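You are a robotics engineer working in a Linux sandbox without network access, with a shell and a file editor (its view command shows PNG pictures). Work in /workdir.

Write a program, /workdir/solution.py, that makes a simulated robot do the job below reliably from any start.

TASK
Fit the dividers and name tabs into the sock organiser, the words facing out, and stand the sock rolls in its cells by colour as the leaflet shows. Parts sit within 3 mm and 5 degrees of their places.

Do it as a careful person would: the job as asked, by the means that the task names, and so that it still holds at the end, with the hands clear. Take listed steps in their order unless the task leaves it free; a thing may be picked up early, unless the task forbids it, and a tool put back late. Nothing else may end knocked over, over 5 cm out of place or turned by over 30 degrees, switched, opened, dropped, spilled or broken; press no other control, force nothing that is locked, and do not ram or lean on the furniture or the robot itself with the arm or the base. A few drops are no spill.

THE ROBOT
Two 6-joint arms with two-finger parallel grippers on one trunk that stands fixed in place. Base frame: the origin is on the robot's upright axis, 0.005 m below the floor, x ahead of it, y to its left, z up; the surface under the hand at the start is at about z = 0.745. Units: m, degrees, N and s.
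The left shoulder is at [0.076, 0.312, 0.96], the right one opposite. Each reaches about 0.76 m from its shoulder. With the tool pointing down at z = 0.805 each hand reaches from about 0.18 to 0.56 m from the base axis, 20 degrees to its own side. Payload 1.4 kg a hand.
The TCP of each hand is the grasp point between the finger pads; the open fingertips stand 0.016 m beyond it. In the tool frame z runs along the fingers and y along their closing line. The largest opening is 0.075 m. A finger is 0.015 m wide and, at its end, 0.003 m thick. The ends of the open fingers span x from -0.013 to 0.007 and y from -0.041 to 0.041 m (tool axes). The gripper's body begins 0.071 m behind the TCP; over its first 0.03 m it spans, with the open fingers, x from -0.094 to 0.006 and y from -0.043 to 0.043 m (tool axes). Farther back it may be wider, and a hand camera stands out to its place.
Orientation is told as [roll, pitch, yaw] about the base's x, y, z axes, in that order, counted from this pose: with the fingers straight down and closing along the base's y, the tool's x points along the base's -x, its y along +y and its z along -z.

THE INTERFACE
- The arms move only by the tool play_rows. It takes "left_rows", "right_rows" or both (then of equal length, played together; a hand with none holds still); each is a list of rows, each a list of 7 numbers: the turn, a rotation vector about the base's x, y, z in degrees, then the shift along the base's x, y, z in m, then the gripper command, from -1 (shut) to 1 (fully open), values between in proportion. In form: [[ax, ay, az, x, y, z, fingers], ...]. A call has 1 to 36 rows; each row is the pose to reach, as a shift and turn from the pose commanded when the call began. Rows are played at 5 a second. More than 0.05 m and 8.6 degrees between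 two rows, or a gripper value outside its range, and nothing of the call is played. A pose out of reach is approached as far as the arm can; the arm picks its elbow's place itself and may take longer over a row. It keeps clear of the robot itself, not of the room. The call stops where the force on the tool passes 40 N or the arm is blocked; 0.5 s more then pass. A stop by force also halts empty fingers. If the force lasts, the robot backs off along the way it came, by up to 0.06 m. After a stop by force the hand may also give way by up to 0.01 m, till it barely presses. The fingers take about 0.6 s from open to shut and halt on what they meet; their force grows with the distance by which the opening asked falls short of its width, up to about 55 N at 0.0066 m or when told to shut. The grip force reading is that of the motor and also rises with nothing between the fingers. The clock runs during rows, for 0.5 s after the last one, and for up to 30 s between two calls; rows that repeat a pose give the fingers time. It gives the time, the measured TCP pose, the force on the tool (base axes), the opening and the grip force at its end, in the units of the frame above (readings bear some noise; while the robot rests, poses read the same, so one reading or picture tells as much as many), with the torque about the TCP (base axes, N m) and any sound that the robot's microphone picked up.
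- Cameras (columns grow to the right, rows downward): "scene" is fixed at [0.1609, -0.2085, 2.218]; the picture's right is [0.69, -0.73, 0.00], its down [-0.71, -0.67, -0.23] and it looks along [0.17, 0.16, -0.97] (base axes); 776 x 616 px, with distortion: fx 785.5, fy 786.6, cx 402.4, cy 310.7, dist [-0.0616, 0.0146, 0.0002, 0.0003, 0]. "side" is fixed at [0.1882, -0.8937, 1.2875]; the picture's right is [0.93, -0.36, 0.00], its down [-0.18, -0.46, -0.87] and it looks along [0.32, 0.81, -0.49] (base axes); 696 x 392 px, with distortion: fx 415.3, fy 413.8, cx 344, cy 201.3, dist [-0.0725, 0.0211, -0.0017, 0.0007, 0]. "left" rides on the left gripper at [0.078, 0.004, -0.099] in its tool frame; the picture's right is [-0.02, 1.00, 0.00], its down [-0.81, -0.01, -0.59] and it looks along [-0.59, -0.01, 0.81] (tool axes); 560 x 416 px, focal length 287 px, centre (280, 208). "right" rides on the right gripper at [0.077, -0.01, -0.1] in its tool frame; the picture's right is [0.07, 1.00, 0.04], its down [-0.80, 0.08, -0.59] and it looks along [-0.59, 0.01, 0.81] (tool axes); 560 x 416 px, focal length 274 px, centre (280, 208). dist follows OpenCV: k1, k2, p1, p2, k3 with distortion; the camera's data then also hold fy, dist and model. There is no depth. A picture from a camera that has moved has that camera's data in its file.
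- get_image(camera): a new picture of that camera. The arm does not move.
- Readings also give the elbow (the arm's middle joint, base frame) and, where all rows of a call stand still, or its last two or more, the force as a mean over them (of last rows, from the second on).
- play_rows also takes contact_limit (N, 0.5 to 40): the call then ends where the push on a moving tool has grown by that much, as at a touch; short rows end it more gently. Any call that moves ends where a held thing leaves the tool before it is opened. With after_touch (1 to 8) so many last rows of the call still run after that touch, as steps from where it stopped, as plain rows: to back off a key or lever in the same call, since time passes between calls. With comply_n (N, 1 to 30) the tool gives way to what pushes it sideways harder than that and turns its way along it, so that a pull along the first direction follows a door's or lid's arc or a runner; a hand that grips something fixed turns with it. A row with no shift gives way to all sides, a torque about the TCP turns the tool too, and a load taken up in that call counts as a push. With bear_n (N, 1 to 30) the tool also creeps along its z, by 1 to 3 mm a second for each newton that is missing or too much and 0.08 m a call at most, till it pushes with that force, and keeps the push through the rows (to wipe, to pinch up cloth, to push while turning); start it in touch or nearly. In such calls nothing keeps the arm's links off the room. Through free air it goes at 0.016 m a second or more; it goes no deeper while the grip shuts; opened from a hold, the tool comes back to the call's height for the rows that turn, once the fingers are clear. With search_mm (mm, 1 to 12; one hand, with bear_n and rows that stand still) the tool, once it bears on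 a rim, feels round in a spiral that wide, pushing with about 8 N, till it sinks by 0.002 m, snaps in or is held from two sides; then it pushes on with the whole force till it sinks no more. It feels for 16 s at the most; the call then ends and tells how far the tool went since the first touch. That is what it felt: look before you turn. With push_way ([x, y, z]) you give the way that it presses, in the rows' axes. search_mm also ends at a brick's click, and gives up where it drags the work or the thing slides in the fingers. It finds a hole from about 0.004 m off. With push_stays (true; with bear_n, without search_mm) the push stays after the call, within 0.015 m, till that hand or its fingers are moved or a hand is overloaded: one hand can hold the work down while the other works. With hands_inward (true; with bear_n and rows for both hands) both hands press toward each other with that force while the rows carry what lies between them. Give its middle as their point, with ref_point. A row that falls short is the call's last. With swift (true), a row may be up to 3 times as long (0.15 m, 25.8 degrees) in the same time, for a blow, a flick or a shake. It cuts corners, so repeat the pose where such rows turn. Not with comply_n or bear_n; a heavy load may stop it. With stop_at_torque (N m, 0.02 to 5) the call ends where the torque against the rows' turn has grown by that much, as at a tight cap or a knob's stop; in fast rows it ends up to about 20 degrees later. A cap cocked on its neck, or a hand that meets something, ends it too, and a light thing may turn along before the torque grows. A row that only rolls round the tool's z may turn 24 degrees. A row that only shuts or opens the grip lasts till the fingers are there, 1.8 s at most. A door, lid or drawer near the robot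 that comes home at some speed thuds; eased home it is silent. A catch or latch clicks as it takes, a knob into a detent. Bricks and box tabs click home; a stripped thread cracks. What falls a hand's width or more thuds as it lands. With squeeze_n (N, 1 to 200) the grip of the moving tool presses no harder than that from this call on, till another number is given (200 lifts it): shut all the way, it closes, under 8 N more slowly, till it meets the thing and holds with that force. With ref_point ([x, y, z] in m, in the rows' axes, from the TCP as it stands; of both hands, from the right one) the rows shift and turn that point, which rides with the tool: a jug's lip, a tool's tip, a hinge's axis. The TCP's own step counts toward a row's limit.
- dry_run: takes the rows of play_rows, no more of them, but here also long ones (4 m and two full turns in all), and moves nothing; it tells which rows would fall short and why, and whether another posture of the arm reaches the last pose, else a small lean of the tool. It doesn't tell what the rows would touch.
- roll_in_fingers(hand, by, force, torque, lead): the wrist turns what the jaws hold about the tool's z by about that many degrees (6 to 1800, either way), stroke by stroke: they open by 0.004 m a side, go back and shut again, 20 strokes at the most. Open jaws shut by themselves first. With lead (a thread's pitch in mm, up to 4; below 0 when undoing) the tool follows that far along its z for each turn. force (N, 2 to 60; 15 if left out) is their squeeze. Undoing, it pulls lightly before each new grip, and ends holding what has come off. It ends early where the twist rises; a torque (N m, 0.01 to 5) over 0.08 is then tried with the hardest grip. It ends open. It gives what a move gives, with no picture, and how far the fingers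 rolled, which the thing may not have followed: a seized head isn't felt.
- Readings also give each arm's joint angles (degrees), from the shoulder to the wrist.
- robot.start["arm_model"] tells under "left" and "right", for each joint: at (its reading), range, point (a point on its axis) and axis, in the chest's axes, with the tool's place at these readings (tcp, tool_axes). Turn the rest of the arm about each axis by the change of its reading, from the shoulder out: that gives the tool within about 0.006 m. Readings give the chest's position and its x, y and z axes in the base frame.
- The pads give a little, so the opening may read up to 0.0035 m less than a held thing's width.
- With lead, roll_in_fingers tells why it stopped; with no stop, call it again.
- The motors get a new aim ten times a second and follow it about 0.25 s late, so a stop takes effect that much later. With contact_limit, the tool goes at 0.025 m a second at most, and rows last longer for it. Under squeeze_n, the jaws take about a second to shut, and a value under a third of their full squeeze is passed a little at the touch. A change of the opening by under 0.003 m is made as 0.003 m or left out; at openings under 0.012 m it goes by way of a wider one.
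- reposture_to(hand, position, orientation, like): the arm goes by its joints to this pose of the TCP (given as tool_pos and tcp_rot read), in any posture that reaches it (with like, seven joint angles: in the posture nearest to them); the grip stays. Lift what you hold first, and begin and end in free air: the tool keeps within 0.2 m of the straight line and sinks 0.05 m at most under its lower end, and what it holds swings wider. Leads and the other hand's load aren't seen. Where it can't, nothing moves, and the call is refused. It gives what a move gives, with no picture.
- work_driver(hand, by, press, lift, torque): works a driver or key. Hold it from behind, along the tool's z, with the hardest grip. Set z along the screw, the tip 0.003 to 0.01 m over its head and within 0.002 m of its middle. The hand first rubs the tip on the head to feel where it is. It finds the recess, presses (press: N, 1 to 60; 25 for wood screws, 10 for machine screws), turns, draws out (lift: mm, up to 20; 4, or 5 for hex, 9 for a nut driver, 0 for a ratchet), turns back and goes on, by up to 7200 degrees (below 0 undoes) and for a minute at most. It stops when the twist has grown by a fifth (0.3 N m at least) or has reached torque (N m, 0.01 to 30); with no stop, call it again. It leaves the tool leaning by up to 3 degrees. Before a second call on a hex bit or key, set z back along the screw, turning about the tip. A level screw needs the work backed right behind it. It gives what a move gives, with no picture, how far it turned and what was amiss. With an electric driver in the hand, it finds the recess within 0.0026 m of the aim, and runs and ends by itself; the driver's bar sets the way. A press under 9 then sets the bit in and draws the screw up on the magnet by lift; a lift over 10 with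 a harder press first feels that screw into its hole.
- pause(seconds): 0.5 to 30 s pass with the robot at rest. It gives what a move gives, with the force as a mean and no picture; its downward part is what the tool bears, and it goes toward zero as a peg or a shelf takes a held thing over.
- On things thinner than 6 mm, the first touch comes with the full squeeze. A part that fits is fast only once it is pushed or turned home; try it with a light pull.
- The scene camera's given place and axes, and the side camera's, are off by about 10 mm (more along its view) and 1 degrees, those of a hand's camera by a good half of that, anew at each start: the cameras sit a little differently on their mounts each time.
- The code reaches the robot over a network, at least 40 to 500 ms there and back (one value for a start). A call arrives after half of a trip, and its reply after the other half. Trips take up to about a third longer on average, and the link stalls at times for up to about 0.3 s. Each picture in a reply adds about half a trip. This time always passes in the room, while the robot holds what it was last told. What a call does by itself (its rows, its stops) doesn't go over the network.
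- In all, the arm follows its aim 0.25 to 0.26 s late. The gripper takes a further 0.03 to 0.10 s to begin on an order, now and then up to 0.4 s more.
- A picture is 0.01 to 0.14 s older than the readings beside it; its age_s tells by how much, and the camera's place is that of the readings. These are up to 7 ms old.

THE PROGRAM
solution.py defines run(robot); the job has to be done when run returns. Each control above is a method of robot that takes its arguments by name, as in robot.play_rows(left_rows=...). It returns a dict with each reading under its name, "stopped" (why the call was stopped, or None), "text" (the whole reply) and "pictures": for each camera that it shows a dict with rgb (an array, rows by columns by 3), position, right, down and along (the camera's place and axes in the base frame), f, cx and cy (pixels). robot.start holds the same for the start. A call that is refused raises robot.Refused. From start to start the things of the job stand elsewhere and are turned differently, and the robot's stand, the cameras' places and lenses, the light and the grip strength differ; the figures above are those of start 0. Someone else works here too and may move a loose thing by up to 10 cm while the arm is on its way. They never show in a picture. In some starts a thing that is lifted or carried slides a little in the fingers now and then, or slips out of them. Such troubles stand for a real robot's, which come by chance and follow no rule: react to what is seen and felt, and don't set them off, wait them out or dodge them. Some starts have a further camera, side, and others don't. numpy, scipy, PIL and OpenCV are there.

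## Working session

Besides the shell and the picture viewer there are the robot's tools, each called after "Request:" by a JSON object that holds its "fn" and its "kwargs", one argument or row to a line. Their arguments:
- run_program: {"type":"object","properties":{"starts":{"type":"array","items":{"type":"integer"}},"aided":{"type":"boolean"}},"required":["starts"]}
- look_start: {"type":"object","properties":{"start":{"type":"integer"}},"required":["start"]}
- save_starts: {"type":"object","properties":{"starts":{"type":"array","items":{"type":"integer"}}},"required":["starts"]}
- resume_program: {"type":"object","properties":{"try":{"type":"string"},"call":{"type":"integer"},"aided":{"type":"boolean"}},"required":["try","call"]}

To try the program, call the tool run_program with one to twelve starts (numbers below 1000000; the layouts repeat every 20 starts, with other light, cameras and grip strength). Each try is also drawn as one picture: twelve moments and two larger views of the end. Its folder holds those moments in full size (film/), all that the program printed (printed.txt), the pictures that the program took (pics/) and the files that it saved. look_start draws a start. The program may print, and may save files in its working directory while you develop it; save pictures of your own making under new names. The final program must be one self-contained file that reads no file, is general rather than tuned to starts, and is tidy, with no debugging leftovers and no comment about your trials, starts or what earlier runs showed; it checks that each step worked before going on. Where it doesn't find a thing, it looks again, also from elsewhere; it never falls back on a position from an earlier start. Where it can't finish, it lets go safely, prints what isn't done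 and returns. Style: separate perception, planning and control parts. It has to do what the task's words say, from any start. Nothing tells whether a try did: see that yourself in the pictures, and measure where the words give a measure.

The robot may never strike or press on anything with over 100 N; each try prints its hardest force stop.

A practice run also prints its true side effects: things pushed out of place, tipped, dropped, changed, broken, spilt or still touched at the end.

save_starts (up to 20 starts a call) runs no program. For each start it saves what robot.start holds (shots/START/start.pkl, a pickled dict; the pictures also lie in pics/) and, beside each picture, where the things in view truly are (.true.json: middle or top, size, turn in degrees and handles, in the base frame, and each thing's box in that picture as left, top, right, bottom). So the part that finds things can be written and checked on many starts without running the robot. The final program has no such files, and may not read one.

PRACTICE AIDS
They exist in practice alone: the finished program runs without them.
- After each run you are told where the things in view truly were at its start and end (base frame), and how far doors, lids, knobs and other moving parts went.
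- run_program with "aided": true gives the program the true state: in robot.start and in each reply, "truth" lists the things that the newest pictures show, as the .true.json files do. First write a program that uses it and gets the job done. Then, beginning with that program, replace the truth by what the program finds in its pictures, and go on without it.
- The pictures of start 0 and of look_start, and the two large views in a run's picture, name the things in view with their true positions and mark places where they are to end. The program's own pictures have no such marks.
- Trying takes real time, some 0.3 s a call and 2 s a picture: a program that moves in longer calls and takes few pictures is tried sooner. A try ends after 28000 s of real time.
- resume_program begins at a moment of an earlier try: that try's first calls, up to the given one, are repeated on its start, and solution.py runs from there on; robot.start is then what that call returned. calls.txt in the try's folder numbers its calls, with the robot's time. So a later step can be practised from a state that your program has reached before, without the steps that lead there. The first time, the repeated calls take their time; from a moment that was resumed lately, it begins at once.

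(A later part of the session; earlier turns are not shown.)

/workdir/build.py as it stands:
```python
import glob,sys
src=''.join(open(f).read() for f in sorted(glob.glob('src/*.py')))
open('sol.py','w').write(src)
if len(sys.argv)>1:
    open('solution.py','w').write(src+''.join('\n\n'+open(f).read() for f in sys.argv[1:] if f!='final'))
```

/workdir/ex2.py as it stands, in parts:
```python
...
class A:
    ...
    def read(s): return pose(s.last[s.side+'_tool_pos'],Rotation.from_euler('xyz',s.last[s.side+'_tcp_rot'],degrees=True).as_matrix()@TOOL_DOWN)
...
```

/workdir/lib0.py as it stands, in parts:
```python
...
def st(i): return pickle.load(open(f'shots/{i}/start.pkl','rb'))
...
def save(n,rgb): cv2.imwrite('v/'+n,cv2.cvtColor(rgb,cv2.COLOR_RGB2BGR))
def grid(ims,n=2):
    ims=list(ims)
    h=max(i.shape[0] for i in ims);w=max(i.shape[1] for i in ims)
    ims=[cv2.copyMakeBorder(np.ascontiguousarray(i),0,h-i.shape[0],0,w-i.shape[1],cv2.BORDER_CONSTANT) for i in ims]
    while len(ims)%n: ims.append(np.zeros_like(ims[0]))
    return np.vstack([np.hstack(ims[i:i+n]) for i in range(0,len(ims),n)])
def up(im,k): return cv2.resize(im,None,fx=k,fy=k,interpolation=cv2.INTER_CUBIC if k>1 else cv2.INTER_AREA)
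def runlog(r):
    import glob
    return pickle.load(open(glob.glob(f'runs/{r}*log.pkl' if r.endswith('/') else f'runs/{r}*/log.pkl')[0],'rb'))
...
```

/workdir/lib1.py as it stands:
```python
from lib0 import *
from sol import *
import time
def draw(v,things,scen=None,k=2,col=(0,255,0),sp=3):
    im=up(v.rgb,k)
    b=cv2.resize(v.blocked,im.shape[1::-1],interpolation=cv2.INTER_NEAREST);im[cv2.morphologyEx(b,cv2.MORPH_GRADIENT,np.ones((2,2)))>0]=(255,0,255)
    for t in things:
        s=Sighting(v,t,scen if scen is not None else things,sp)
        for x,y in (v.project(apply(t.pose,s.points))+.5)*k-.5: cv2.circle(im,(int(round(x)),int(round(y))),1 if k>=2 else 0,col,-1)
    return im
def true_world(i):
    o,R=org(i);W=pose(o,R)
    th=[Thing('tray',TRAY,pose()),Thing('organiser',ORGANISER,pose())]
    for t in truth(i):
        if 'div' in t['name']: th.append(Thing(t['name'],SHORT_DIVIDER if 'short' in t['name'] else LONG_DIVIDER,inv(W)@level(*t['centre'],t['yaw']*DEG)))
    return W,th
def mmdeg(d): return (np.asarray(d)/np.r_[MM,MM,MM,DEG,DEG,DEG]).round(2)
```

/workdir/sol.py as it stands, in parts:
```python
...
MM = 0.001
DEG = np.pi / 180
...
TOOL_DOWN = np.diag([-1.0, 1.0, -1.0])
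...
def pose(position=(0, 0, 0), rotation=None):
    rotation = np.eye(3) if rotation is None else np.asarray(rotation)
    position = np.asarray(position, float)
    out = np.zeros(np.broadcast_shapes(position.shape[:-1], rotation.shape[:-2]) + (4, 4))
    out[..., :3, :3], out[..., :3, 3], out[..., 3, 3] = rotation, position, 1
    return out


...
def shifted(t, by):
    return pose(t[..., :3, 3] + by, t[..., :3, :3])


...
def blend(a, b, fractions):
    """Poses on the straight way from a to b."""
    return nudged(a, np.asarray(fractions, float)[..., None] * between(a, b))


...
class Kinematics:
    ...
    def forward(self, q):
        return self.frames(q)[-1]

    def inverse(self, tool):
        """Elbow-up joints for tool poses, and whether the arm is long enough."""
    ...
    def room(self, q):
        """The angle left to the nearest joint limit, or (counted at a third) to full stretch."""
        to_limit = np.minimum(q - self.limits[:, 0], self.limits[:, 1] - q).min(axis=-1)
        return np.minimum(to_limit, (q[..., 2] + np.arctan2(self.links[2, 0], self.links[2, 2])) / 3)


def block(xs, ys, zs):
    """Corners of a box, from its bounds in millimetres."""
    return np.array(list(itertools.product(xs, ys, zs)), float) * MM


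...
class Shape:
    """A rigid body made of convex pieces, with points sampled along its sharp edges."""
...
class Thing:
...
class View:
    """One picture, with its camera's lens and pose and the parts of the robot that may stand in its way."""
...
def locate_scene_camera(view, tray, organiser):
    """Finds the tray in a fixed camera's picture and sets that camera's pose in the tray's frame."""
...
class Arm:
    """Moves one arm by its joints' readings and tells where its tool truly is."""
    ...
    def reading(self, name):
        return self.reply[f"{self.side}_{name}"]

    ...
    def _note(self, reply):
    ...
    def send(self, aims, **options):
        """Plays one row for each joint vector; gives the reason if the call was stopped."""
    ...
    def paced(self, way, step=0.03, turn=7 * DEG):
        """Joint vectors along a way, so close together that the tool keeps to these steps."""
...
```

View /workdir/start0/pics/000_scene.png

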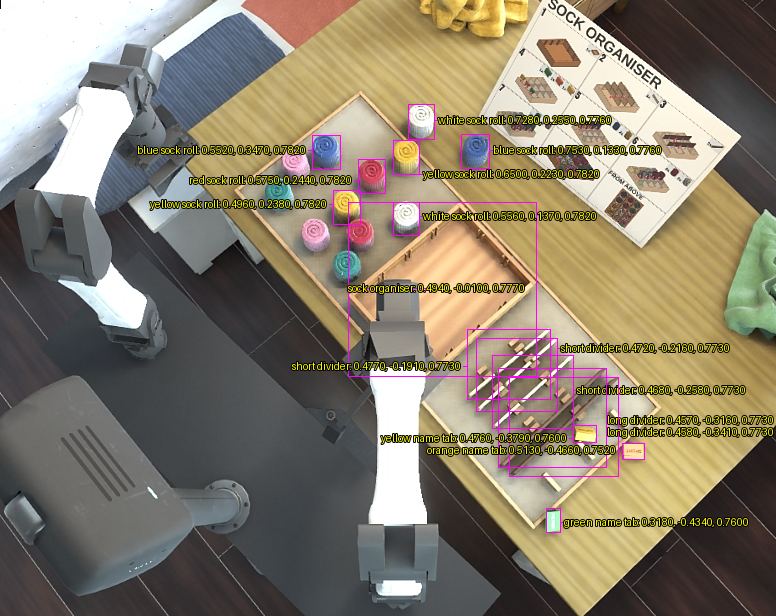

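View /workdir/start0/pics/000_side.png

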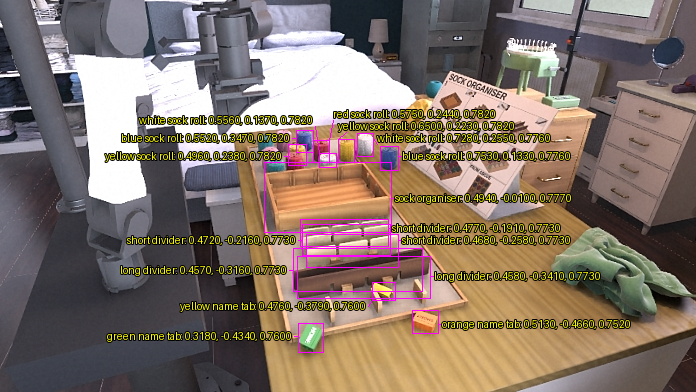

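```bash
cd /workdir && cat > t11.py <<'E'
from lib0 import *
L=runlog('003_start0/')
print([(l[0],l[1]) for l in L])
ims=[l[2]['pictures'][l[1]]['rgb'] for l in L if l[0].startswith('tab')]
save('a.png',grid([up(i,1.5) for i in ims[:4]]))
E
python3 t11.py; grep -i tab v/truth.txt | head -70; cat runs/005_start4/printed.txt | tail -40
```

```text
[('sc', 'scene'), ('leaf1', 'right'), ('leaf2', 'right'), ('leaf3', 'right'), ('leaf4', 'right'), ('org1', 'right'), ('org2', 'right'), ('org3', 'right'), ('div1', 'right'), ('div2', 'right'), ('div3', 'right'), ('tab1', 'right'), ('tab2', 'right'), ('div4', 'right')]
   yellow name tab [0.476, -0.379, 0.76] [0.036, 0.015, 0.028] 125.0 31 [0.744, 0.776] []
   orange name tab [0.513, -0.466, 0.752] [0.036, 0.015, 0.028] 131.0 90 [0.745, 0.76] []
   green name tab [0.318, -0.434, 0.76] [0.036, 0.015, 0.028] -137.0 103 [0.745, 0.775] []
   yellow name tab [0.318, -0.453, 0.754] [0.036, 0.015, 0.028] -97.0 0 [0.74, 0.768] []
   orange name tab [0.402, -0.463, 0.754] [0.036, 0.015, 0.028] -97.0 0 [0.74, 0.768] []
   green name tab [0.253, -0.441, 0.745] [0.036, 0.015, 0.028] 83.0 37 [0.73, 0.761] []
   yellow name tab [0.37, -0.334, 0.751] [0.036, 0.015, 0.028] 64.0 94 [0.741, 0.762] []
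   orange name tab [0.462, -0.378, 0.749] [0.036, 0.015, 0.028] 42.0 74 [0.733, 0.765] []
   green name tab [0.274, -0.315, 0.749] [0.036, 0.015, 0.028] 122.0 90 [0.741, 0.756] []
   yellow name tab [0.508, -0.313, 0.771] [0.036, 0.015, 0.028] -88.0 0 [0.757, 0.785] []
   orange name tab [0.593, -0.31, 0.771] [0.036, 0.015, 0.028] -88.0 0 [0.757, 0.785] []
   green name tab [0.377, -0.342, 0.763] [0.036, 0.015, 0.028] -165.0 75 [0.751, 0.775] []
   yellow name tab [0.434, -0.296, 0.771] [0.036, 0.015, 0.028] -85.0 0 [0.757, 0.785] []
   orange name tab [0.518, -0.288, 0.771] [0.036, 0.015, 0.028] -85.0 0 [0.757, 0.785] []
   green name tab [0.349, -0.303, 0.771] [0.036, 0.015, 0.028] -85.0 0 [0.757, 0.785] []
   yellow name tab [0.461, -0.452, 0.75] [0.036, 0.015, 0.028] -18.0 90 [0.743, 0.758] []
   orange name tab [0.551, -0.364, 0.756] [0.036, 0.015, 0.028] -6.0 90 [0.749, 0.764] []
   green name tab [0.325, -0.384, 0.759] [0.036, 0.015, 0.028] 71.0 76 [0.747, 0.77] []
   yellow name tab [0.457, -0.399, 0.75] [0.036, 0.015, 0.028] -128.0 82 [0.737, 0.762] []
   orange name tab [0.51, -0.372, 0.756] [0.036, 0.015, 0.028] -91.0 0 [0.742, 0.77] []
   green name tab [0.301, -0.386, 0.747] [0.036, 0.015, 0.028] -175.0 76 [0.736, 0.758] []
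   yellow name tab [0.453, -0.371, 0.76] [0.036, 0.015, 0.028] -90.0 0 [0.746, 0.774] []
   orange name tab [0.559, -0.336, 0.749] [0.036, 0.015, 0.028] -13.0 90 [0.742, 0.756] []
   green name tab [0.393, -0.423, 0.749] [0.036, 0.015, 0.028] -37.0 71 [0.733, 0.765] []
   yellow name tab [0.371, -0.316, 0.754] [0.036, 0.015, 0.028] 84.0 90 [0.747, 0.761] []
   orange name tab [0.517, -0.396, 0.755] [0.036, 0.015, 0.028] -93.0 89 [0.74, 0.769] []
   green name tab [0.262, -0.323, 0.756] [0.036, 0.015, 0.028] 89.0 72 [0.744, 0.768] []
   yellow name tab [0.517, -0.393, 0.752] [0.036, 0.015, 0.028] 69.0 90 [0.744, 0.759] []
   orange name tab [0.585, -0.344, 0.757] [0.036, 0.015, 0.028] -83.0 0 [0.743, 0.771] []
   green name tab [0.455, -0.371, 0.747] [0.036, 0.015, 0.028] -143.0 90 [0.739, 0.754] []
   yellow name tab [0.405, -0.342, 0.759] [0.036, 0.015, 0.028] 84.0 89 [0.745, 0.773] []
   orange name tab [0.528, -0.373, 0.759] [0.036, 0.015, 0.028] 157.0 180 [0.745, 0.773] []
   green name tab [0.316, -0.304, 0.758] [0.036, 0.015, 0.028] 102.0 90 [0.751, 0.766] []
   yellow name tab [0.475, -0.467, 0.74] [0.036, 0.015, 0.028] 146.0 90 [0.733, 0.748] []
   orange name tab [0.619, -0.365, 0.757] [0.036, 0.015, 0.028] -88.0 0 [0.743, 0.771] []
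   green name tab [0.389, -0.399, 0.751] [0.036, 0.015, 0.028] 180.0 90 [0.744, 0.759] []
   yellow name tab [0.434, -0.342, 0.751] [0.036, 0.015, 0.028] 40.0 47 [0.732, 0.769] []
   orange name tab [0.503, -0.314, 0.755] [0.036, 0.015, 0.028] -92.0 0 [0.741, 0.769] []
   green name tab [0.331, -0.376, 0.739] [0.036, 0.015, 0.028] -144.0 90 [0.731, 0.746] []
   yellow name tab [0.475, -0.387, 0.766] [0.036, 0.015, 0.028] 70.0 37 [0.747, 0.784] []
   orange name tab [0.519, -0.34, 0.763] [0.036, 0.015, 0.028] -152.0 31 [0.747, 0.779] []
   green name tab [0.32, -0.383, 0.763] [0.036, 0.015, 0.028] -155.0 74 [0.752, 0.774] []
   yellow name tab [0.48, -0.476, 0.749] [0.036, 0.015, 0.028] -174.0 90 [0.742, 0.757] []
   orange name tab [0.554, -0.377, 0.755] [0.036, 0.015, 0.028] -10.0 90 [0.748, 0.763] []
   green name tab [0.388, -0.479, 0.762] [0.036, 0.015, 0.028] -29.0 22 [0.744, 0.78] []
   yellow name tab [0.425, -0.344, 0.753] [0.036, 0.015, 0.028] 157.0 4 [0.739, 0.768] []
   orange name tab [0.5, -0.374, 0.758] [0.036, 0.015, 0.028] -92.0 0 [0.744, 0.772] []
   green name tab [0.301, -0.413, 0.741] [0.036, 0.015, 0.028] 178.0 90 [0.734, 0.749] []
   yellow name tab [0.383, -0.454, 0.744] [0.036, 0.015, 0.028] 174.0 90 [0.736, 0.751] []
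   orange name tab [0.447, -0.45, 0.755] [0.036, 0.015, 0.028] 35.0 21 [0.735, 0.775] []
   green name tab [0.296, -0.401, 0.76] [0.036, 0.015, 0.028] -92.0 0 [0.746, 0.774] []
   yellow name tab [0.415, -0.316, 0.765] [0.036, 0.015, 0.028] -92.0 0 [0.751, 0.779] []
   orange name tab [0.493, -0.347, 0.765] [0.036, 0.015, 0.028] -3.0 9 [0.749, 0.78] []
   green name tab [0.367, -0.291, 0.754] [0.036, 0.015, 0.028] -48.0 90 [0.747, 0.761] []
   yellow name tab [0.541, -0.4, 0.759] [0.036, 0.015, 0.028] -157.0 90 [0.751, 0.766] []
   orange name tab [0.584, -0.385, 0.762] [0.036, 0.015, 0.028] -56.0 12 [0.745, 0.78] []
   green name tab [0.384, -0.37, 0.754] [0.036, 0.015, 0.028] -23.0 90 [0.746, 0.761] []
   yellow name tab [0.47, -0.326, 0.76] [0.036, 0.015, 0.028] -91.0 0 [0.746, 0.774] []
   orange name tab [0.519, -0.391, 0.744] [0.036, 0.015, 0.028] -34.0 90 [0.736, 0.751] []
   green name tab [0.425, -0.326, 0.75] [0.036, 0.015, 0.028] -106.0 90 [0.742, 0.757] []
pulse -0.5 [-0.00 -0.00 -0.08  0.17 -0.03 -0.06] [-0.30 -0.30  0.40]
pulse -0.6 [ 0.08 -0.01  0.02  0.13 -0.13 -0.27] [-0.89 -0.09  0.00]
pulse -0.7 [ 0.03 -0.26  0.24  0.07 -0.09 -0.22] [-0.90 -0.50  1.10]
pulse -0.8 [ 0.01 -0.30  0.55 -0.17 -0.21 -0.31] [-0.90 -1.10  0.10]
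pulse -1.0 [-0.18 -0.02 -0.04  0.11 -0.18 -0.11] [ 0.81 -1.90  0.40]
pulse -1.2 [-0.19  0.07 -0.47  0.51  0.04  0.00] [ 0.50 -1.40  1.50]
pulse -1.5 [-0.13 -0.28  0.56 -0.19 -0.19 -0.17] [-0.20 -2.00 -0.10]
down 2 [-0.05  0.89  3.41 -3.35  0.51  0.70] [  2.00   2.20 -21.90]
down 2 [ 0.02  1.98  1.63 -2.51  0.48  0.64] [  1.70   2.70 -23.20]
down 2 [-0.01  2.17  1.22 -2.50  0.47  0.63] [  1.90   2.50 -23.00]
down 5 [-0.02  1.03  3.63 -3.44  0.53  0.70] [  1.40   2.20 -24.00]
down 5 [ 0.07  1.73  2.12 -2.83  0.54  0.67] [  1.20   3.10 -23.40]
down 5 [ 0.03  2.16  1.24 -2.44  0.50  0.61] [  1.40   2.70 -23.00]
down 10 [ 0.10  1.24  3.35 -3.46  0.52  0.67] [  1.60   3.50 -24.50]
down 10 [ 0.02  1.83  2.03 -2.80  0.48  0.64] [  1.60   2.60 -23.80]
down 10 [-0.01  2.31  0.86 -2.32  0.53  0.63] [  2.30   2.90 -22.60]
t: 216.8
left_tool_pos: [0.2687, 0.1998, 1.033]
left_tcp_rot: [0.1, -0.2, 0.0]
left_force: [0.1, 0.7, 0.4]
left_mean force: [0.27, 0.13, -0.04]
left_wrist_torque: [-0.02, 0.03, 0.0]
left_width: 0.075
left_finger_force: 0.0
left_joint angles: [21.7, 0.8, 0.0, 91.7, 87.4, 90.1, 21.7]
left_elbow: [0.082, 0.2911, 1.2239]
right_tool_pos: [0.4714, -0.0471, 0.8654]
right_tcp_rot: [0.7, -9.9, 90.6]
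right_force: [1.6, 0.6, 0.0]
right_mean force: [1.63, 0.84, -0.38]
right_wrist_torque: [0.04, -0.01, 0.01]
right_width: 0.0203
right_finger_force: 0.1
right_joint angles: [32.9, 54.2, 0.0, 50.4, 70.6, 81.2, -57.4]
right_elbow: [0.257, -0.1729, 1.1141]
right joints allow a turn about the tool's z of: [180.0, -60.0]
chest position: [0.0001, -0.0001, 0.96]
chest axes: [[1.0, 0.0, 0.0], [0.0, 1.0, 0.0], [0.0, 0.0, 1.0]]
repost [ 0.05  1.86  2.44 -3.44  0.44  0.59] [  1.00   2.40 -25.90]
217.8
```

View /workdir/v/a.png

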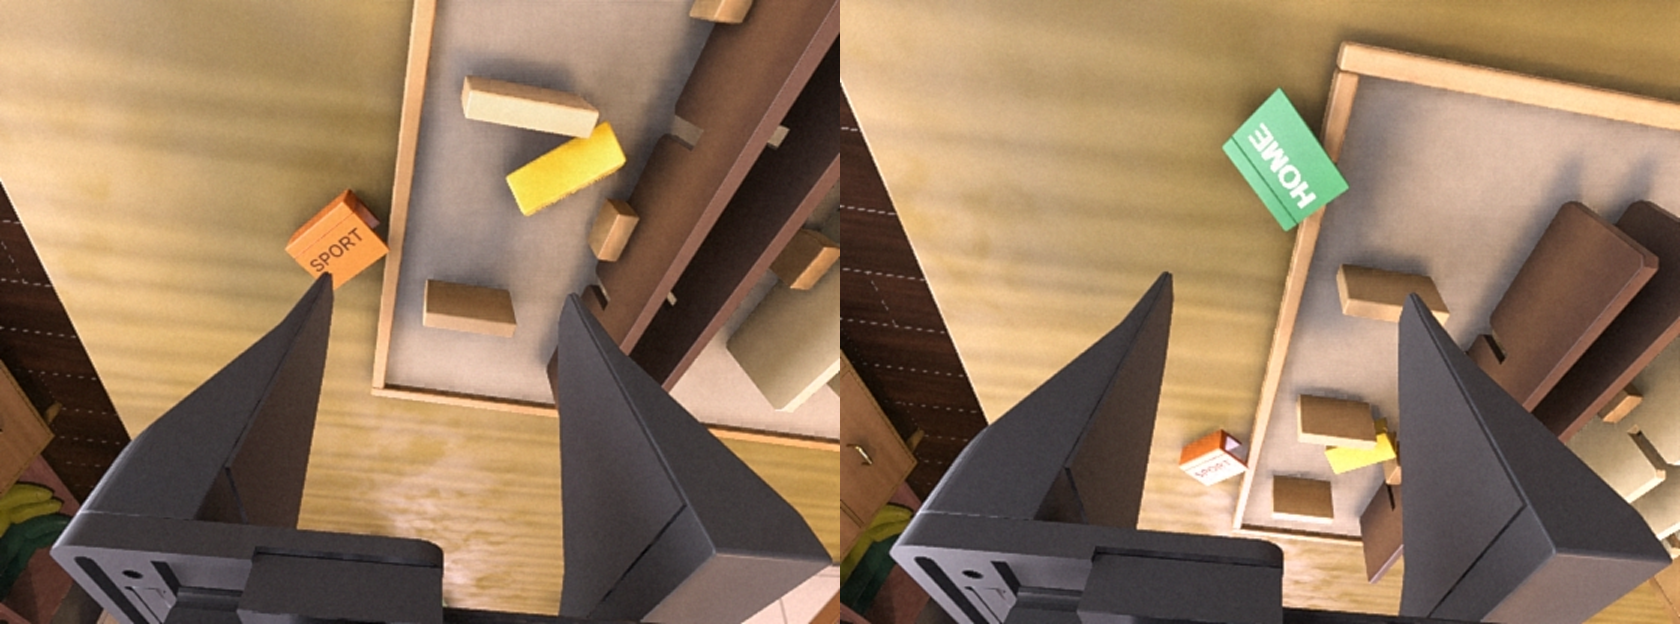

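```bash
cd /workdir && cat > t12.py <<'E'
from lib1 import *
ims=[]
for i in (1,4):
    L=runlog(f'004_start{i}/');W,th=true_world(i)
    p=[l for l in L if l[0]=='pic' and l[1]=='scene'][0][2];v=View(p);locate_scene_camera(v,*th[:2]);v.pose=W@v.pose
    sh=Thing('s',Shape([block((-130,160),(-450,450),(865,890))]),pose())
    ims.append(draw(v,[sh],k=1))
    p=st(i)['pictures']['side'];v=View(p);ims.append(draw(v,[sh],k=1))
save('a.png',grid(ims))
E
python3 t12.py
```

```text
(no output)
```

View /workdir/v/a.png

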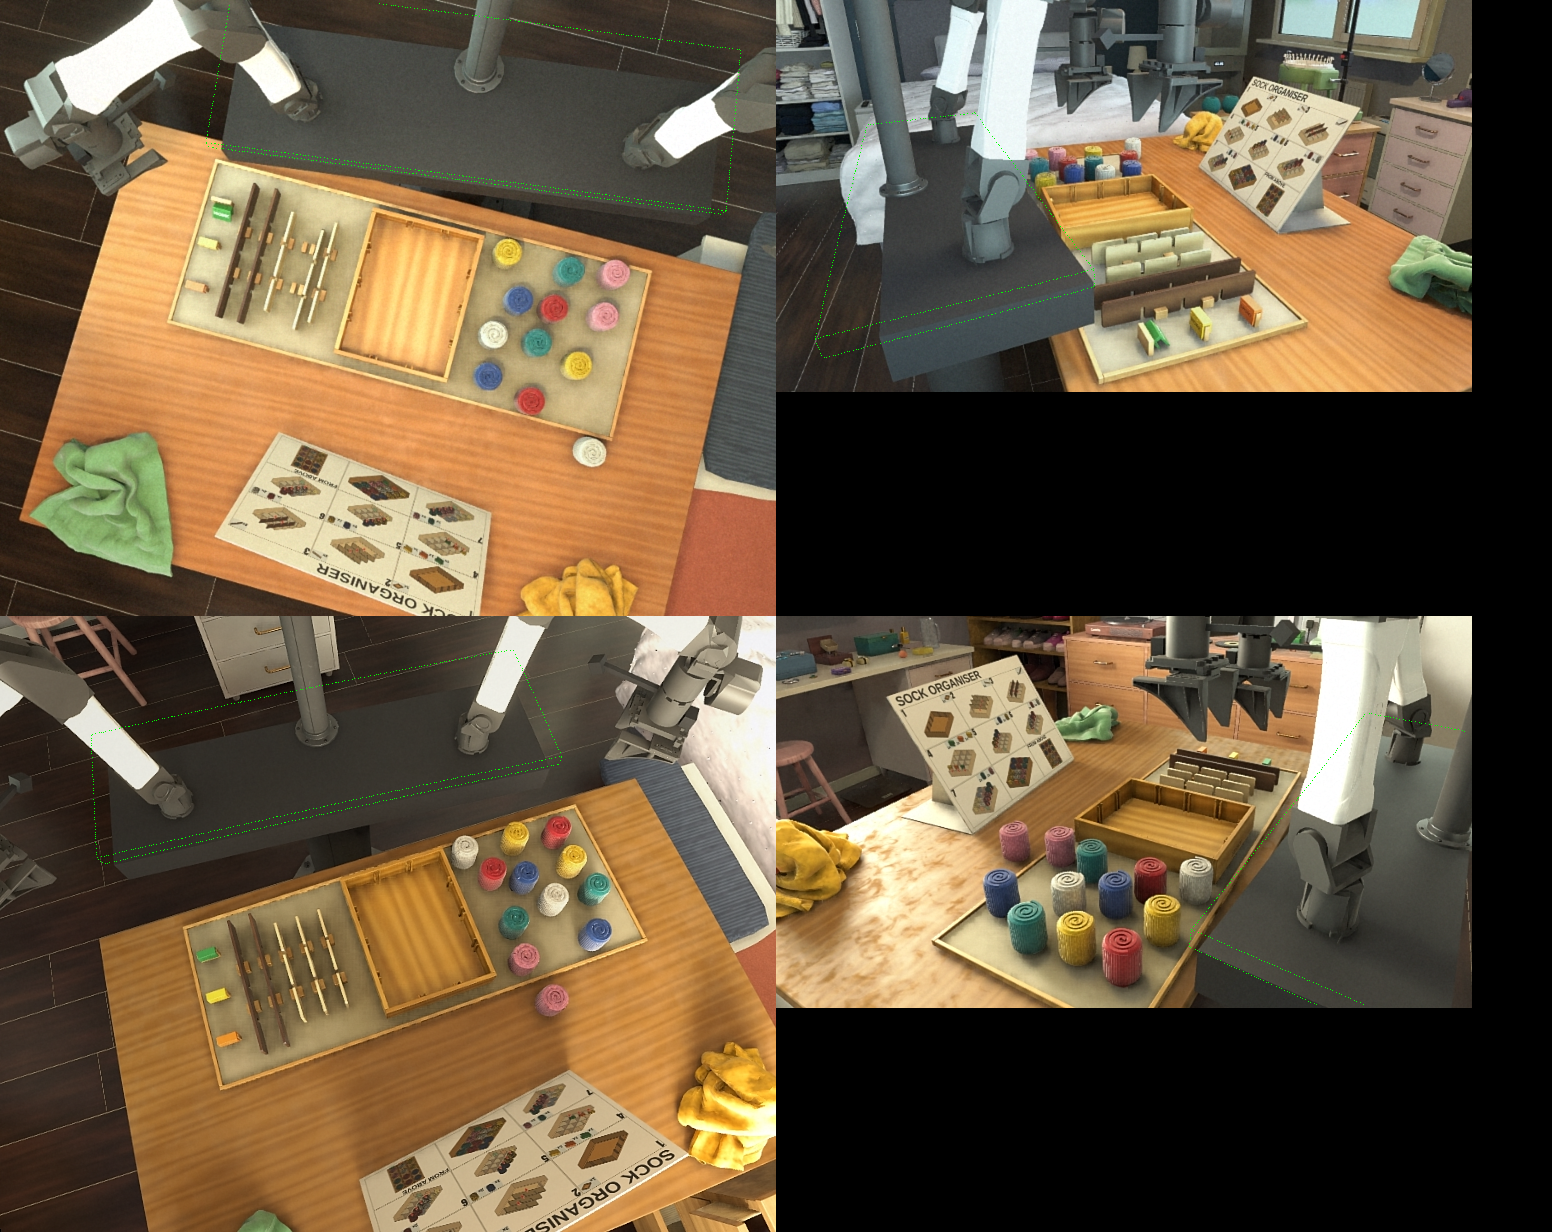

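```bash
cd /workdir && cat t8.py && cat > ex4.py <<'E'
np.set_printoptions(precision=2,suppress=True,linewidth=170,floatmode='fixed')
def run(robot):
    a=Arm(robot,'right');k=a.kinematics
    o=[t for t in robot.start['truth'] if t['name']=='sock organiser'][0];c=o['centre'];z0=o['foot_top_z'][0]
    T=pose((c[0],c[1],0.87),TOOL_DOWN);q=k.inverse(T)[0]
    def show(n): print(n,'lag',(a.q-a.aim)/DEG,'pos',(a.read_tool-T)[:3,3]/MM,'F',a.reading('force'),a.reply.get('right_mean force'),a.reply['stopped'])
    def extra(): print([l for l in a.reply['text'].split('\n') if not l.startswith(('left_','right_','chest','t:'))],[x for x in a.reply if not x.startswith(('left_','right_'))])
    def line(t,step=.01,**kw): return a.send(a.paced(k.inverse(blend(k.forward(a.aim),t,np.linspace(0,1,8)[1:]))[0],step),**kw)
    a.grip=0;a.send(a.paced(q));show('arrive')
    r=robot.dry_run(right_rows=[[0,0,0,0,0,z,-1] for z in(.05,.1,.15,.2,.25)]);print({x:y for x,y in r.items() if x!='truth'})
    a._note(robot.play_rows(right_rows=[[0,0,0,0,0,z,-1] for z in(.04,.08,.12,.16,.2,.24)]));show('far');extra()
    a.aim=a.q;a.send(a.paced(q));show('back')
    for lim in(3,6,10):
        line(shifted(T,Z*(z0+.008+.016+.02-.87)));show('above')
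        line(shifted(T,Z*(z0+.008+.016-.03-.87)),.004,contact_limit=lim);show(f'touch {lim}');extra()
        a.send([a.aim]*3);show('hold')
        line(T);show('up')
        a.aim=a.q
    line(shifted(T,Z*(z0+.008+.016+.02-.87)));show('above')
    for i in range(16):
        line(shifted(k.forward(a.aim),-Z*.004));show('press')
        if a.reply['stopped']: break
    line(T);show('up')
    # is the organiser loose?
    P=shifted(T,Z*(z0+.045-.87)+Y*.06);line(P);show('in')
    for i in range(16):
        line(shifted(k.forward(a.aim),Y*.004));show('push')
        if a.reply['stopped'] or abs(a.reading('force')[1])>14: break
    line(P);line(T);show('up')
E
python3 build.py ex4.py
```

```text
from ba import *
from t7 import data,D
ims=[];out={}
for i in D:
    for s in('left','right'):
        k,W,q,qc,X0,T=data(i,s);c=Calibration(k,inv(W),X0);errs=[]
        for j in range(len(q)):
            pl=np.tanh((qc[j]-q[j])/(.1*DEG));cam,cov=c.camera(q[j],pl)
            errs.append(gap(cam@inv(X0),T[j]@inv(X0))[0]/MM);c.learn_picture(q[j],pl,T[j],spread(.2,.2,.2,.05,.05,.05))
        print(i,s,np.round(errs,1),mmdeg(np.sqrt(np.diag(c.covariance))[c.SEAT]))
        out[i,s]=(c.seat,c.covariance[c.SEAT,c.SEAT])
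        _,p,r,_,_=[x for x in D[i] if x[0]==s][1];v=View(p);v.pose=c.seat;sg=-np.sign(c.seat[1,3])
        Zz,Xx=np.meshgrid(np.arange(-80,25,.3),np.arange(-60,20,.3),indexing='ij')
        im=v.sample(v.rgb,v.project(np.stack([Xx,0*Xx+sg*r[s+'_width']*500,Zz],-1)*MM))
        im=np.clip((im/255.)**.6*255,0,255).astype(np.uint8)
        im[(abs((Zz+5)%10-5)<.15)|(abs((Xx+5)%10-5)<.15)]=(255,0,0);im[(abs(Zz)<.15)|(abs(Xx)<.15)]=(0,255,0);ims.append(im)
save('a.png',grid(ims,4));pickle.dump(out,open('v/seats.pkl','wb'))
```

Request:
{"fn": "run_program", "kwargs": {
  "starts": [4],
  "aided": true
}}

```text
start 4: the program ran to its end; ended at 73 s after 53 calls; force stops 0; side effects: none; picture: runs/006_start4/film.png
truly, at the start (base frame, m): sock organiser middle [0.4, 0.093, 0.779], turned -85.0 degrees; short divider middle [0.414, -0.072, 0.775], turned -176.0 degrees; short divider middle [0.418, -0.113, 0.775], turned -175.0 degrees; short divider middle [0.422, -0.155, 0.775], turned -175.0 degrees; long divider middle [0.425, -0.197, 0.775], turned -175.0 degrees; long divider middle [0.429, -0.239, 0.775], turned -175.0 degrees; yellow name tab middle [0.434, -0.296, 0.771], turned -85.0 degrees; orange name tab middle [0.518, -0.288, 0.771], turned -85.0 degrees; green name tab middle [0.349, -0.303, 0.771], turned -85.0 degrees; yellow sock roll middle [0.263, 0.338, 0.784], turned 170.0 degrees; yellow sock roll middle [0.339, 0.433, 0.784], turned -159.0 degrees; blue sock roll middle [0.496, 0.422, 0.784], turned 99.0 degrees; blue sock roll middle [0.35, 0.329, 0.784], turned -102.0 degrees; white sock roll middle [0.266, 0.231, 0.784], turned -93.0 degrees; white sock roll middle [0.408, 0.369, 0.784], turned -143.0 degrees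; red sock roll middle [0.269, 0.427, 0.784], turned 106.0 degrees
truly, at the end (base frame, m): sock organiser middle [0.4, 0.093, 0.779], turned -85.0 degrees; short divider middle [0.414, -0.072, 0.775], turned -176.0 degrees; short divider middle [0.418, -0.113, 0.775], turned -175.0 degrees; short divider middle [0.422, -0.155, 0.775], turned -175.0 degrees; long divider middle [0.425, -0.197, 0.775], turned -175.0 degrees; long divider middle [0.429, -0.239, 0.775], turned -175.0 degrees; yellow name tab middle [0.434, -0.296, 0.771], turned -85.0 degrees; orange name tab middle [0.518, -0.288, 0.771], turned -85.0 degrees; green name tab middle [0.349, -0.303, 0.771], turned -85.0 degrees; yellow sock roll middle [0.263, 0.338, 0.784], turned 170.0 degrees; yellow sock roll middle [0.339, 0.433, 0.784], turned -159.0 degrees; blue sock roll middle [0.496, 0.422, 0.784], turned 99.0 degrees; blue sock roll middle [0.35, 0.329, 0.784], turned -102.0 degrees; white sock roll middle [0.266, 0.231, 0.784], turned -93.0 degrees; white sock roll middle [0.408, 0.369, 0.784], turned -143.0 degrees; red sock roll middle [0.269, 0.427, 0.784], turned 106.0 degrees
] F [2.4, 1.5, 7.3] None None
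press lag [ 0.14 -1.03 -5.46  7.72 -0.04 -0.13] pos [-17.50 -16.30 -89.80] F [1.6, 0.7, 8.4] None None
press lag [ 0.03 -1.56 -5.27  8.03  0.01 -0.02] pos [-17.00 -17.00 -90.00] F [2.7, 1.7, 9.1] None None
press lag [ 0.05 -2.28 -4.60  8.06  0.01 -0.04] pos [-17.30 -17.00 -90.50] F [3.3, 3.2, 12.7] None None
press lag [ 0.06 -2.76 -4.46  8.32  0.01 -0.05] pos [-17.20 -16.80 -90.90] F [3.9, 3.5, 12.9] None None
press lag [ 0.09 -3.06 -4.70  8.88  0.01 -0.07] pos [-17.40 -16.60 -91.10] F [2.8, 3.4, 13.2] None None
up lag [ 0.03 -1.75  7.75 -5.80  0.08  0.07] pos [-21.50 -21.30 -27.20] F [1.9, 0.7, -0.6] None None
in lag [-0.10  0.68  0.47  0.42  0.12  0.22] pos [-43.50   7.70 -87.70] F [1.6, 0.0, 0.7] None None
push lag [-0.34  1.41 -1.13  1.29  0.13  0.27] pos [-43.80   8.00 -87.70] F [0.4, -1.0, 3.1] None None
push lag [-0.60  1.37 -1.16  1.36  0.12  0.41] pos [-43.90   8.20 -87.60] F [0.3, -2.1, 1.8] None None
push lag [-0.63  1.02 -0.57  1.19 -0.08  0.41] pos [-45.40   9.10 -87.50] F [0.2, -1.6, 1.5] None None
push lag [-0.69  1.13 -0.93  1.47 -0.28  0.51] pos [-46.50   9.80 -87.40] F [2.0, -2.1, 2.7] None None
push lag [-0.66  1.21 -1.16  1.53 -0.49  0.47] pos [-47.90  11.50 -87.70] F [0.5, -1.6, 3.9] None None
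push lag [-0.89  1.11 -1.05  1.54 -0.47  0.59] pos [-48.30  11.80 -87.70] F [0.8, -2.4, 3.1] None None
push lag [-0.76  0.79 -0.54  1.30 -0.82  0.47] pos [-50.20  13.60 -87.70] F [1.4, -2.4, 2.2] None None
push lag [-0.92  0.72 -0.47  1.30 -0.76  0.53] pos [-51.10  14.40 -87.80] F [1.2, -2.2, 3.7] None None
push lag [-0.82  0.52 -0.26  1.22 -1.05  0.50] pos [-52.90  16.10 -87.50] F [1.4, -0.6, 2.1] None None
push lag [-0.90  0.44 -0.05  1.12 -1.05  0.60] pos [-54.20  17.10 -88.10] F [2.6, -2.3, 5.3] None None
push lag [-0.83  0.68 -0.73  1.52 -1.17  0.52] pos [-56.30  18.90 -87.80] F [1.7, -2.2, 4.5] None None
push lag [-0.88  0.58 -0.70  1.48 -1.31  0.65] pos [-57.10  20.10 -87.50] F [2.4, -1.3, 3.3] None None
push lag [-0.99  0.54 -0.77  1.58 -1.31  0.78] pos [-58.20  20.90 -87.30] F [2.1, -1.8, 3.0] None None
push lag [-0.92  0.43 -0.67  1.49 -1.39  0.68] pos [-60.10  23.00 -87.20] F [1.5, -1.5, 4.0] None None
push lag [-0.27  0.45 -0.76  1.38 -1.19  0.26] pos [-66.80  28.90 -87.40] F [-0.1, -2.2, 4.8] None None
push lag [-0.47  0.46 -0.85  1.39 -1.00  0.46] pos [-67.40  29.70 -87.40] F [-0.1, -1.7, 2.2] None None
up lag [ 0.16 -2.88 10.11 -5.63  0.25 -0.17] pos [-27.30 -24.80 -26.70] F [3.3, 4.4, -0.6] None None
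```

```bash
cd /workdir && cut -c1-700 runs/006*/printed.txt | head -45
```

```text
arrive lag [-0.07 -4.16  7.96 -5.69 -0.09  0.39] pos [-18.10 -20.10  -8.30] F [-4.7, -6.2, -1.4] None None
{'stopped': None, 'text': 'right hand would fall short: row 1, 2, 3, 4, 5 (row 1: joint 4 at its end (1 is at the shoulder); short by 0.05 m and 0.0 degrees; no clear posture reaches the last pose from here)', 'right hand would fall short': 'row 1, 2, 3, 4, 5 (row 1: joint 4 at its end (1 is at the shoulder); short by 0.05 m and 0.0 degrees; no clear posture reaches the last pose from here)', 'pictures': {}}
far lag [-0.15 -3.67  6.62 -5.82 -0.14  0.38] pos [-14.60 -17.70  -7.10] F [-1.3, -1.9, -0.6] None None
['right hand out of reach, approached as far as the arm can: row 1 (row 1: joint 4 at its end (1 is at the shoulder); short by 0.038 m and 0.0 degrees)', "right joints allow a turn about the tool's z of: [70.0, 0.0]"] ['stopped', 'text', 't', 'right hand out of reach, approached as far as the arm can', "right joints allow a turn about the tool's z of", 'chest position', 'chest axes', 'truth', 'pictures']
back lag [-0.08 -4.68 11.55 -5.14 -0.06 -0.02] pos [-27.60 -29.40 -17.40] F [1.2, 2.4, -1.0] None None
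above lag [ 0.01 -6.07 11.89 -3.43 -0.05 -0.21] pos [-22.20 -22.60 -72.40] F [-0.9, 0.3, 1.2] None None
touch 3 lag [0.00 0.00 0.00 0.00 0.00 0.00] pos [-22.50 -22.50 -72.80] F [1.2, 2.1, -1.3] None stopped in row 1 (right hand): the force on the tool changed by as much as was asked; the commanded pose now lies on the row's line, as far along as the tool got
["right joints allow a turn about the tool's z of: [70.0, 0.0]", "stopped in row 1 (right hand): the force on the tool changed by as much as was asked; the commanded pose now lies on the row's line, as far along as the tool got"] ['stopped', 'text', 't', "right joints allow a turn about the tool's z of", 'chest position', 'chest axes', 'stopped in row 1 (right hand)', 'truth', 'pictures']
hold lag [-0.06 -0.40  1.81 -0.81  0.00 -0.01] pos [-24.00 -24.80 -76.80] F [2.2, 2.3, 0.3] [2.94, 3.4, -0.81] None
up lag [-0.07 -3.89  8.73 -5.69  0.13 -0.01] pos [-20.70 -21.50 -13.40] F [3.4, 4.7, -0.2] None None
above lag [ 0.09 -2.28  3.13  0.01  0.10 -0.18] pos [-17.20 -16.00 -68.50] F [-1.0, 0.0, 1.3] None None
touch 6 lag [0.00 0.00 0.00 0.00 0.00 0.00] pos [-14.70 -13.30 -87.80] F [0.7, 0.6, 0.9] None stopped in row 11 (right hand): the force on the tool changed by as much as was asked; the commanded pose now lies on the row's line, as far along as the tool got
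["right joints allow a turn about the tool's z of: [70.0, 0.0]", "stopped in row 11 (right hand): the force on the tool changed by as much as was asked; the commanded pose now lies on the row's line, as far along as the tool got"] ['stopped', 'text', 't', "right joints allow a turn about the tool's z of", 'chest position', 'chest axes', 'stopped in row 11 (right hand)', 'truth', 'pictures']
hold lag [ 0.00  0.01  0.00 -0.01 -0.00 -0.00] pos [-14.70 -13.30 -87.90] F [0.0, 0.5, 1.2] [0.57, 0.84, 1.32] None
up lag [ 0.02 -2.97  7.95 -5.77  0.07 -0.02] pos [-20.30 -20.20 -18.00] F [2.6, 2.9, -0.7] None None
above lag [-0.04 -4.67  7.16 -2.22  0.09 -0.06] pos [-15.60 -16.10 -65.30] F [-5.1, -4.8, 1.2] None None
touch 10 lag [ 0.10 -5.89  4.33  1.61  0.05 -0.11] pos [-12.90 -11.70 -89.80] F [-1.0, -2.2, 7.0] None None
["right joints allow a turn about the tool's z of: [70.0, 0.0]"] ['stopped', 'text', 't', "right joints allow a turn about the tool's z of", 'chest position', 'chest axes', 'truth', 'pictures']
hold lag [ 0.11 -5.92  4.36  1.60 -0.00 -0.11] pos [-12.90 -11.70 -89.70] F [-0.6, -1.8, 8.2] [-0.82, -1.41, 7.67] None
up lag [ 0.01 -4.45  8.33 -5.52  0.04  0.10] pos [-19.90 -20.20  -7.20] F [0.5, 1.8, -0.9] None None
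above lag [ 0.18 -4.25  8.02 -1.62 -0.06 -0.06] pos [-21.60 -20.10 -71.70] F [3.1, 1.9, -1.2] None None
press lag [ 0.08  0.60 -2.41  3.69 -0.03 -0.06] pos [-19.30 -18.80 -73.40] F [-1.5, -2.0, 1.3] None None
press lag [-0.07  2.10 -5.33  5.71 -0.06 -0.01] pos [-19.50 -21.00 -77.60] F [-2.5, -2.8, 0.9] None None
press lag [ 0.07  3.42 -8.86  7.48 -0.05 -0.05] pos [-19.00 -18.80 -78.20] F [-0.1, -0.7, 0.6] None None
press lag [  0.09   4.15 -10.53   7.84  -0.05  -0.08] pos [-17.20 -16.60 -81.80] F [0.0, 0.1, 1.2] None None
press lag [ 0.02  4.00 -9.50  7.89 -0.02 -0.09] pos [-18.90 -19.10 -88.30] F [0.0, -1.7, 2.6] None None
press lag [ 0.06  3.08 -8.68  7.80 -0.11 -0.05] pos [-18.60 -18.70 -87.80] F [-2.0, -1.3, -0.3] None None
press lag [ 0.05  1.82 -7.01  6.50 -0.04 -0.04] pos [-16.40 -16.30 -88.40] F [1.2, 0.6, 2.9] None None
press lag [ 0.03  0.66 -5.41  6.01 -0.03 -0.11] pos [-16.50 -16.60 -89.10] F [2.3, 1.9, 4.9] None None
press lag [ 0.09  0.34 -5.58  6.59 -0.05 -0.09] pos [-17.20 -16.60 -89.40] F [-2.5, -3.0, 5.4] None None
press lag [ 0.07 -0.37 -5.17  6.74 -0.04 -0.08] pos [-16.90 -16.60 -89.00] F [5.1, 4.8, 5.4] None None
press lag [ 0.12 -1.09 -4.51  6.79 -0.04 -0.12] pos [-17.50 -16.50 -89.50] F [2.4, 1.5, 7.3] None None
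press lag [ 0.14 -1.03 -5.46  7.72 -0.04 -0.13] pos [-17.50 -16.30 -89.80] F [1.6, 0.7, 8.4] None None
press lag [ 0.03 -1.56 -5.27  8.03  0.01 -0.02] pos [-17.00 -17.00 -90.00] F [2.7, 1.7, 9.1] None None
press lag [ 0.05 -2.28 -4.60  8.06  0.01 -0.04] pos [-17.30 -17.00 -90.50] F [3.3, 3.2, 12.7] None None
press lag [ 0.06 -2.76 -4.46  8.32  0.01 -0.05] pos [-17.20 -16.80 -90.90] F [3.9, 3.5, 12.9] None None
press lag [ 0.09 -3.06 -4.70  8.88  0.01 -0.07] pos [-17.40 -16.60 -91.10] F [2.8, 3.4, 13.2] None None
up lag [ 0.03 -1.75  7.75 -5.80  0.08  0.07] pos [-21.50 -21.30 -27.20] F [1.9, 0.7, -0.6] None None
in lag [-0.10  0.68  0.47  0.42  0.12  0.22] pos [-43.50   7.70 -87.70] F [1.6, 0.0, 0.7] None None
push lag [-0.34  1.41 -1.13  1.29  0.13  0.27] pos [-43.80   8.00 -87.70] F [0.4, -1.0, 3.1] None None
push lag [-0.60  1.37 -1.16  1.36  0.12  0.41] pos [-43.90   8.20 -87.60] F [0.3, -2.1, 1.8] None None
push lag [-0.63  1.02 -0.57  1.19 -0.08  0.41] pos [-45.40   9.10 -87.50] F [0.2, -1.6, 1.5] None None
push lag [-0.69  1.13 -0.93  1.47 -0.28  0.51] pos [-46.50   9.80 -87.40] F [2.0, -2.1, 2.7] None None
push lag [-0.66  1.21 -1.16  1.53 -0.49  0.47] pos [-47.90  11.50 -87.70] F [0.5, -1.6, 3.9] None None
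push lag [-0.89  1.11 -1.05  1.54 -0.47  0.59] pos [-48.30  11.80 -87.70] F [0.8, -2.4, 3.1] None None
```

```bash
cd /workdir && python3 - <<'E'
s=open('ex4.py').read()
s=s.replace("T=pose((c[0],c[1],0.87),TOOL_DOWN);q=k.inverse(T)[0]","T=pose((c[0]-.03,c[1],0.85),TOOL_DOWN);q=k.inverse(T)[0];print(k.room(q)/DEG)")
s='\n'.join(l for l in s.split('\n') if 'dry_run' not in l and "'far'" not in l and "'back'" not in l).replace('.87)','.85)')
s=s.replace("        a.aim=a.q\n","").replace("for i in range(16):\n        line(shifted(k.forward(a.aim),-Z","for i in range(11):\n        line(shifted(k.forward(a.aim),-Z").replace("Y*.06","Y*.075")
open('ex4.py','w').write(s+"    print(' '*3000)\n")
E
python3 build.py ex4.py
```

```text
(no output)
```

Request:
{"fn": "run_program", "kwargs": {
  "starts": [1],
  "aided": true
}}

```text
start 1: the program ran to its end; ended at 71 s after 45 calls; force stops 0; side effects: none; picture: runs/007_start1/film.png
truly, at the start (base frame, m): sock organiser middle [0.362, -0.066, 0.762], turned -97.0 degrees; short divider middle [0.344, -0.23, 0.758], turned 173.0 degrees; short divider middle [0.36, -0.254, 0.758], turned 172.0 degrees; short divider middle [0.334, -0.313, 0.758], turned 173.0 degrees; long divider middle [0.329, -0.355, 0.758], turned 173.0 degrees; long divider middle [0.324, -0.397, 0.758], turned 173.0 degrees; yellow name tab middle [0.318, -0.453, 0.754], turned -97.0 degrees; orange name tab middle [0.402, -0.463, 0.754], turned -97.0 degrees; green name tab middle [0.253, -0.441, 0.745], turned 83.0 degrees; yellow sock roll middle [0.448, 0.253, 0.767], turned 136.0 degrees; yellow sock roll middle [0.261, 0.101, 0.767], turned -90.0 degrees; blue sock roll middle [0.491, 0.096, 0.767],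 turned 176.0 degrees; blue sock roll middle [0.345, 0.133, 0.767], turned -32.0 degrees; white sock roll middle [0.414, 0.096, 0.767], turned -124.0 degrees; white sock roll middle [0.599, 0.298, 0.761], turned 32.0 degrees; red sock roll middle [0.351, 0.197, 0.767], turned 34.0 degrees
truly, at the end (base frame, m): sock organiser middle [0.362, -0.066, 0.762], turned -97.0 degrees; short divider middle [0.344, -0.23, 0.758], turned 173.0 degrees; short divider middle [0.36, -0.254, 0.758], turned 172.0 degrees; short divider middle [0.334, -0.313, 0.758], turned 173.0 degrees; long divider middle [0.329, -0.355, 0.758], turned 173.0 degrees; long divider middle [0.324, -0.397, 0.758], turned 173.0 degrees; yellow name tab middle [0.318, -0.453, 0.754], turned -97.0 degrees; orange name tab middle [0.402, -0.463, 0.754], turned -97.0 degrees; green name tab middle [0.253, -0.441, 0.745], turned 83.0 degrees; yellow sock roll middle [0.448, 0.253, 0.767], turned 136.0 degrees; yellow sock roll middle [0.261, 0.101, 0.767], turned -90.0 degrees; blue sock roll middle [0.491, 0.096, 0.767], turned 176.0 degrees; blue sock roll middle [0.345, 0.133, 0.767], turned -32.0 degrees; white sock roll middle [0.414, 0.096, 0.767], turned -124.0 degrees; white sock roll middle [0.599, 0.298, 0.761], turned 32.0 degrees; red sock roll middle [0.351, 0.197, 0.767], turned 34.0 degrees
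```

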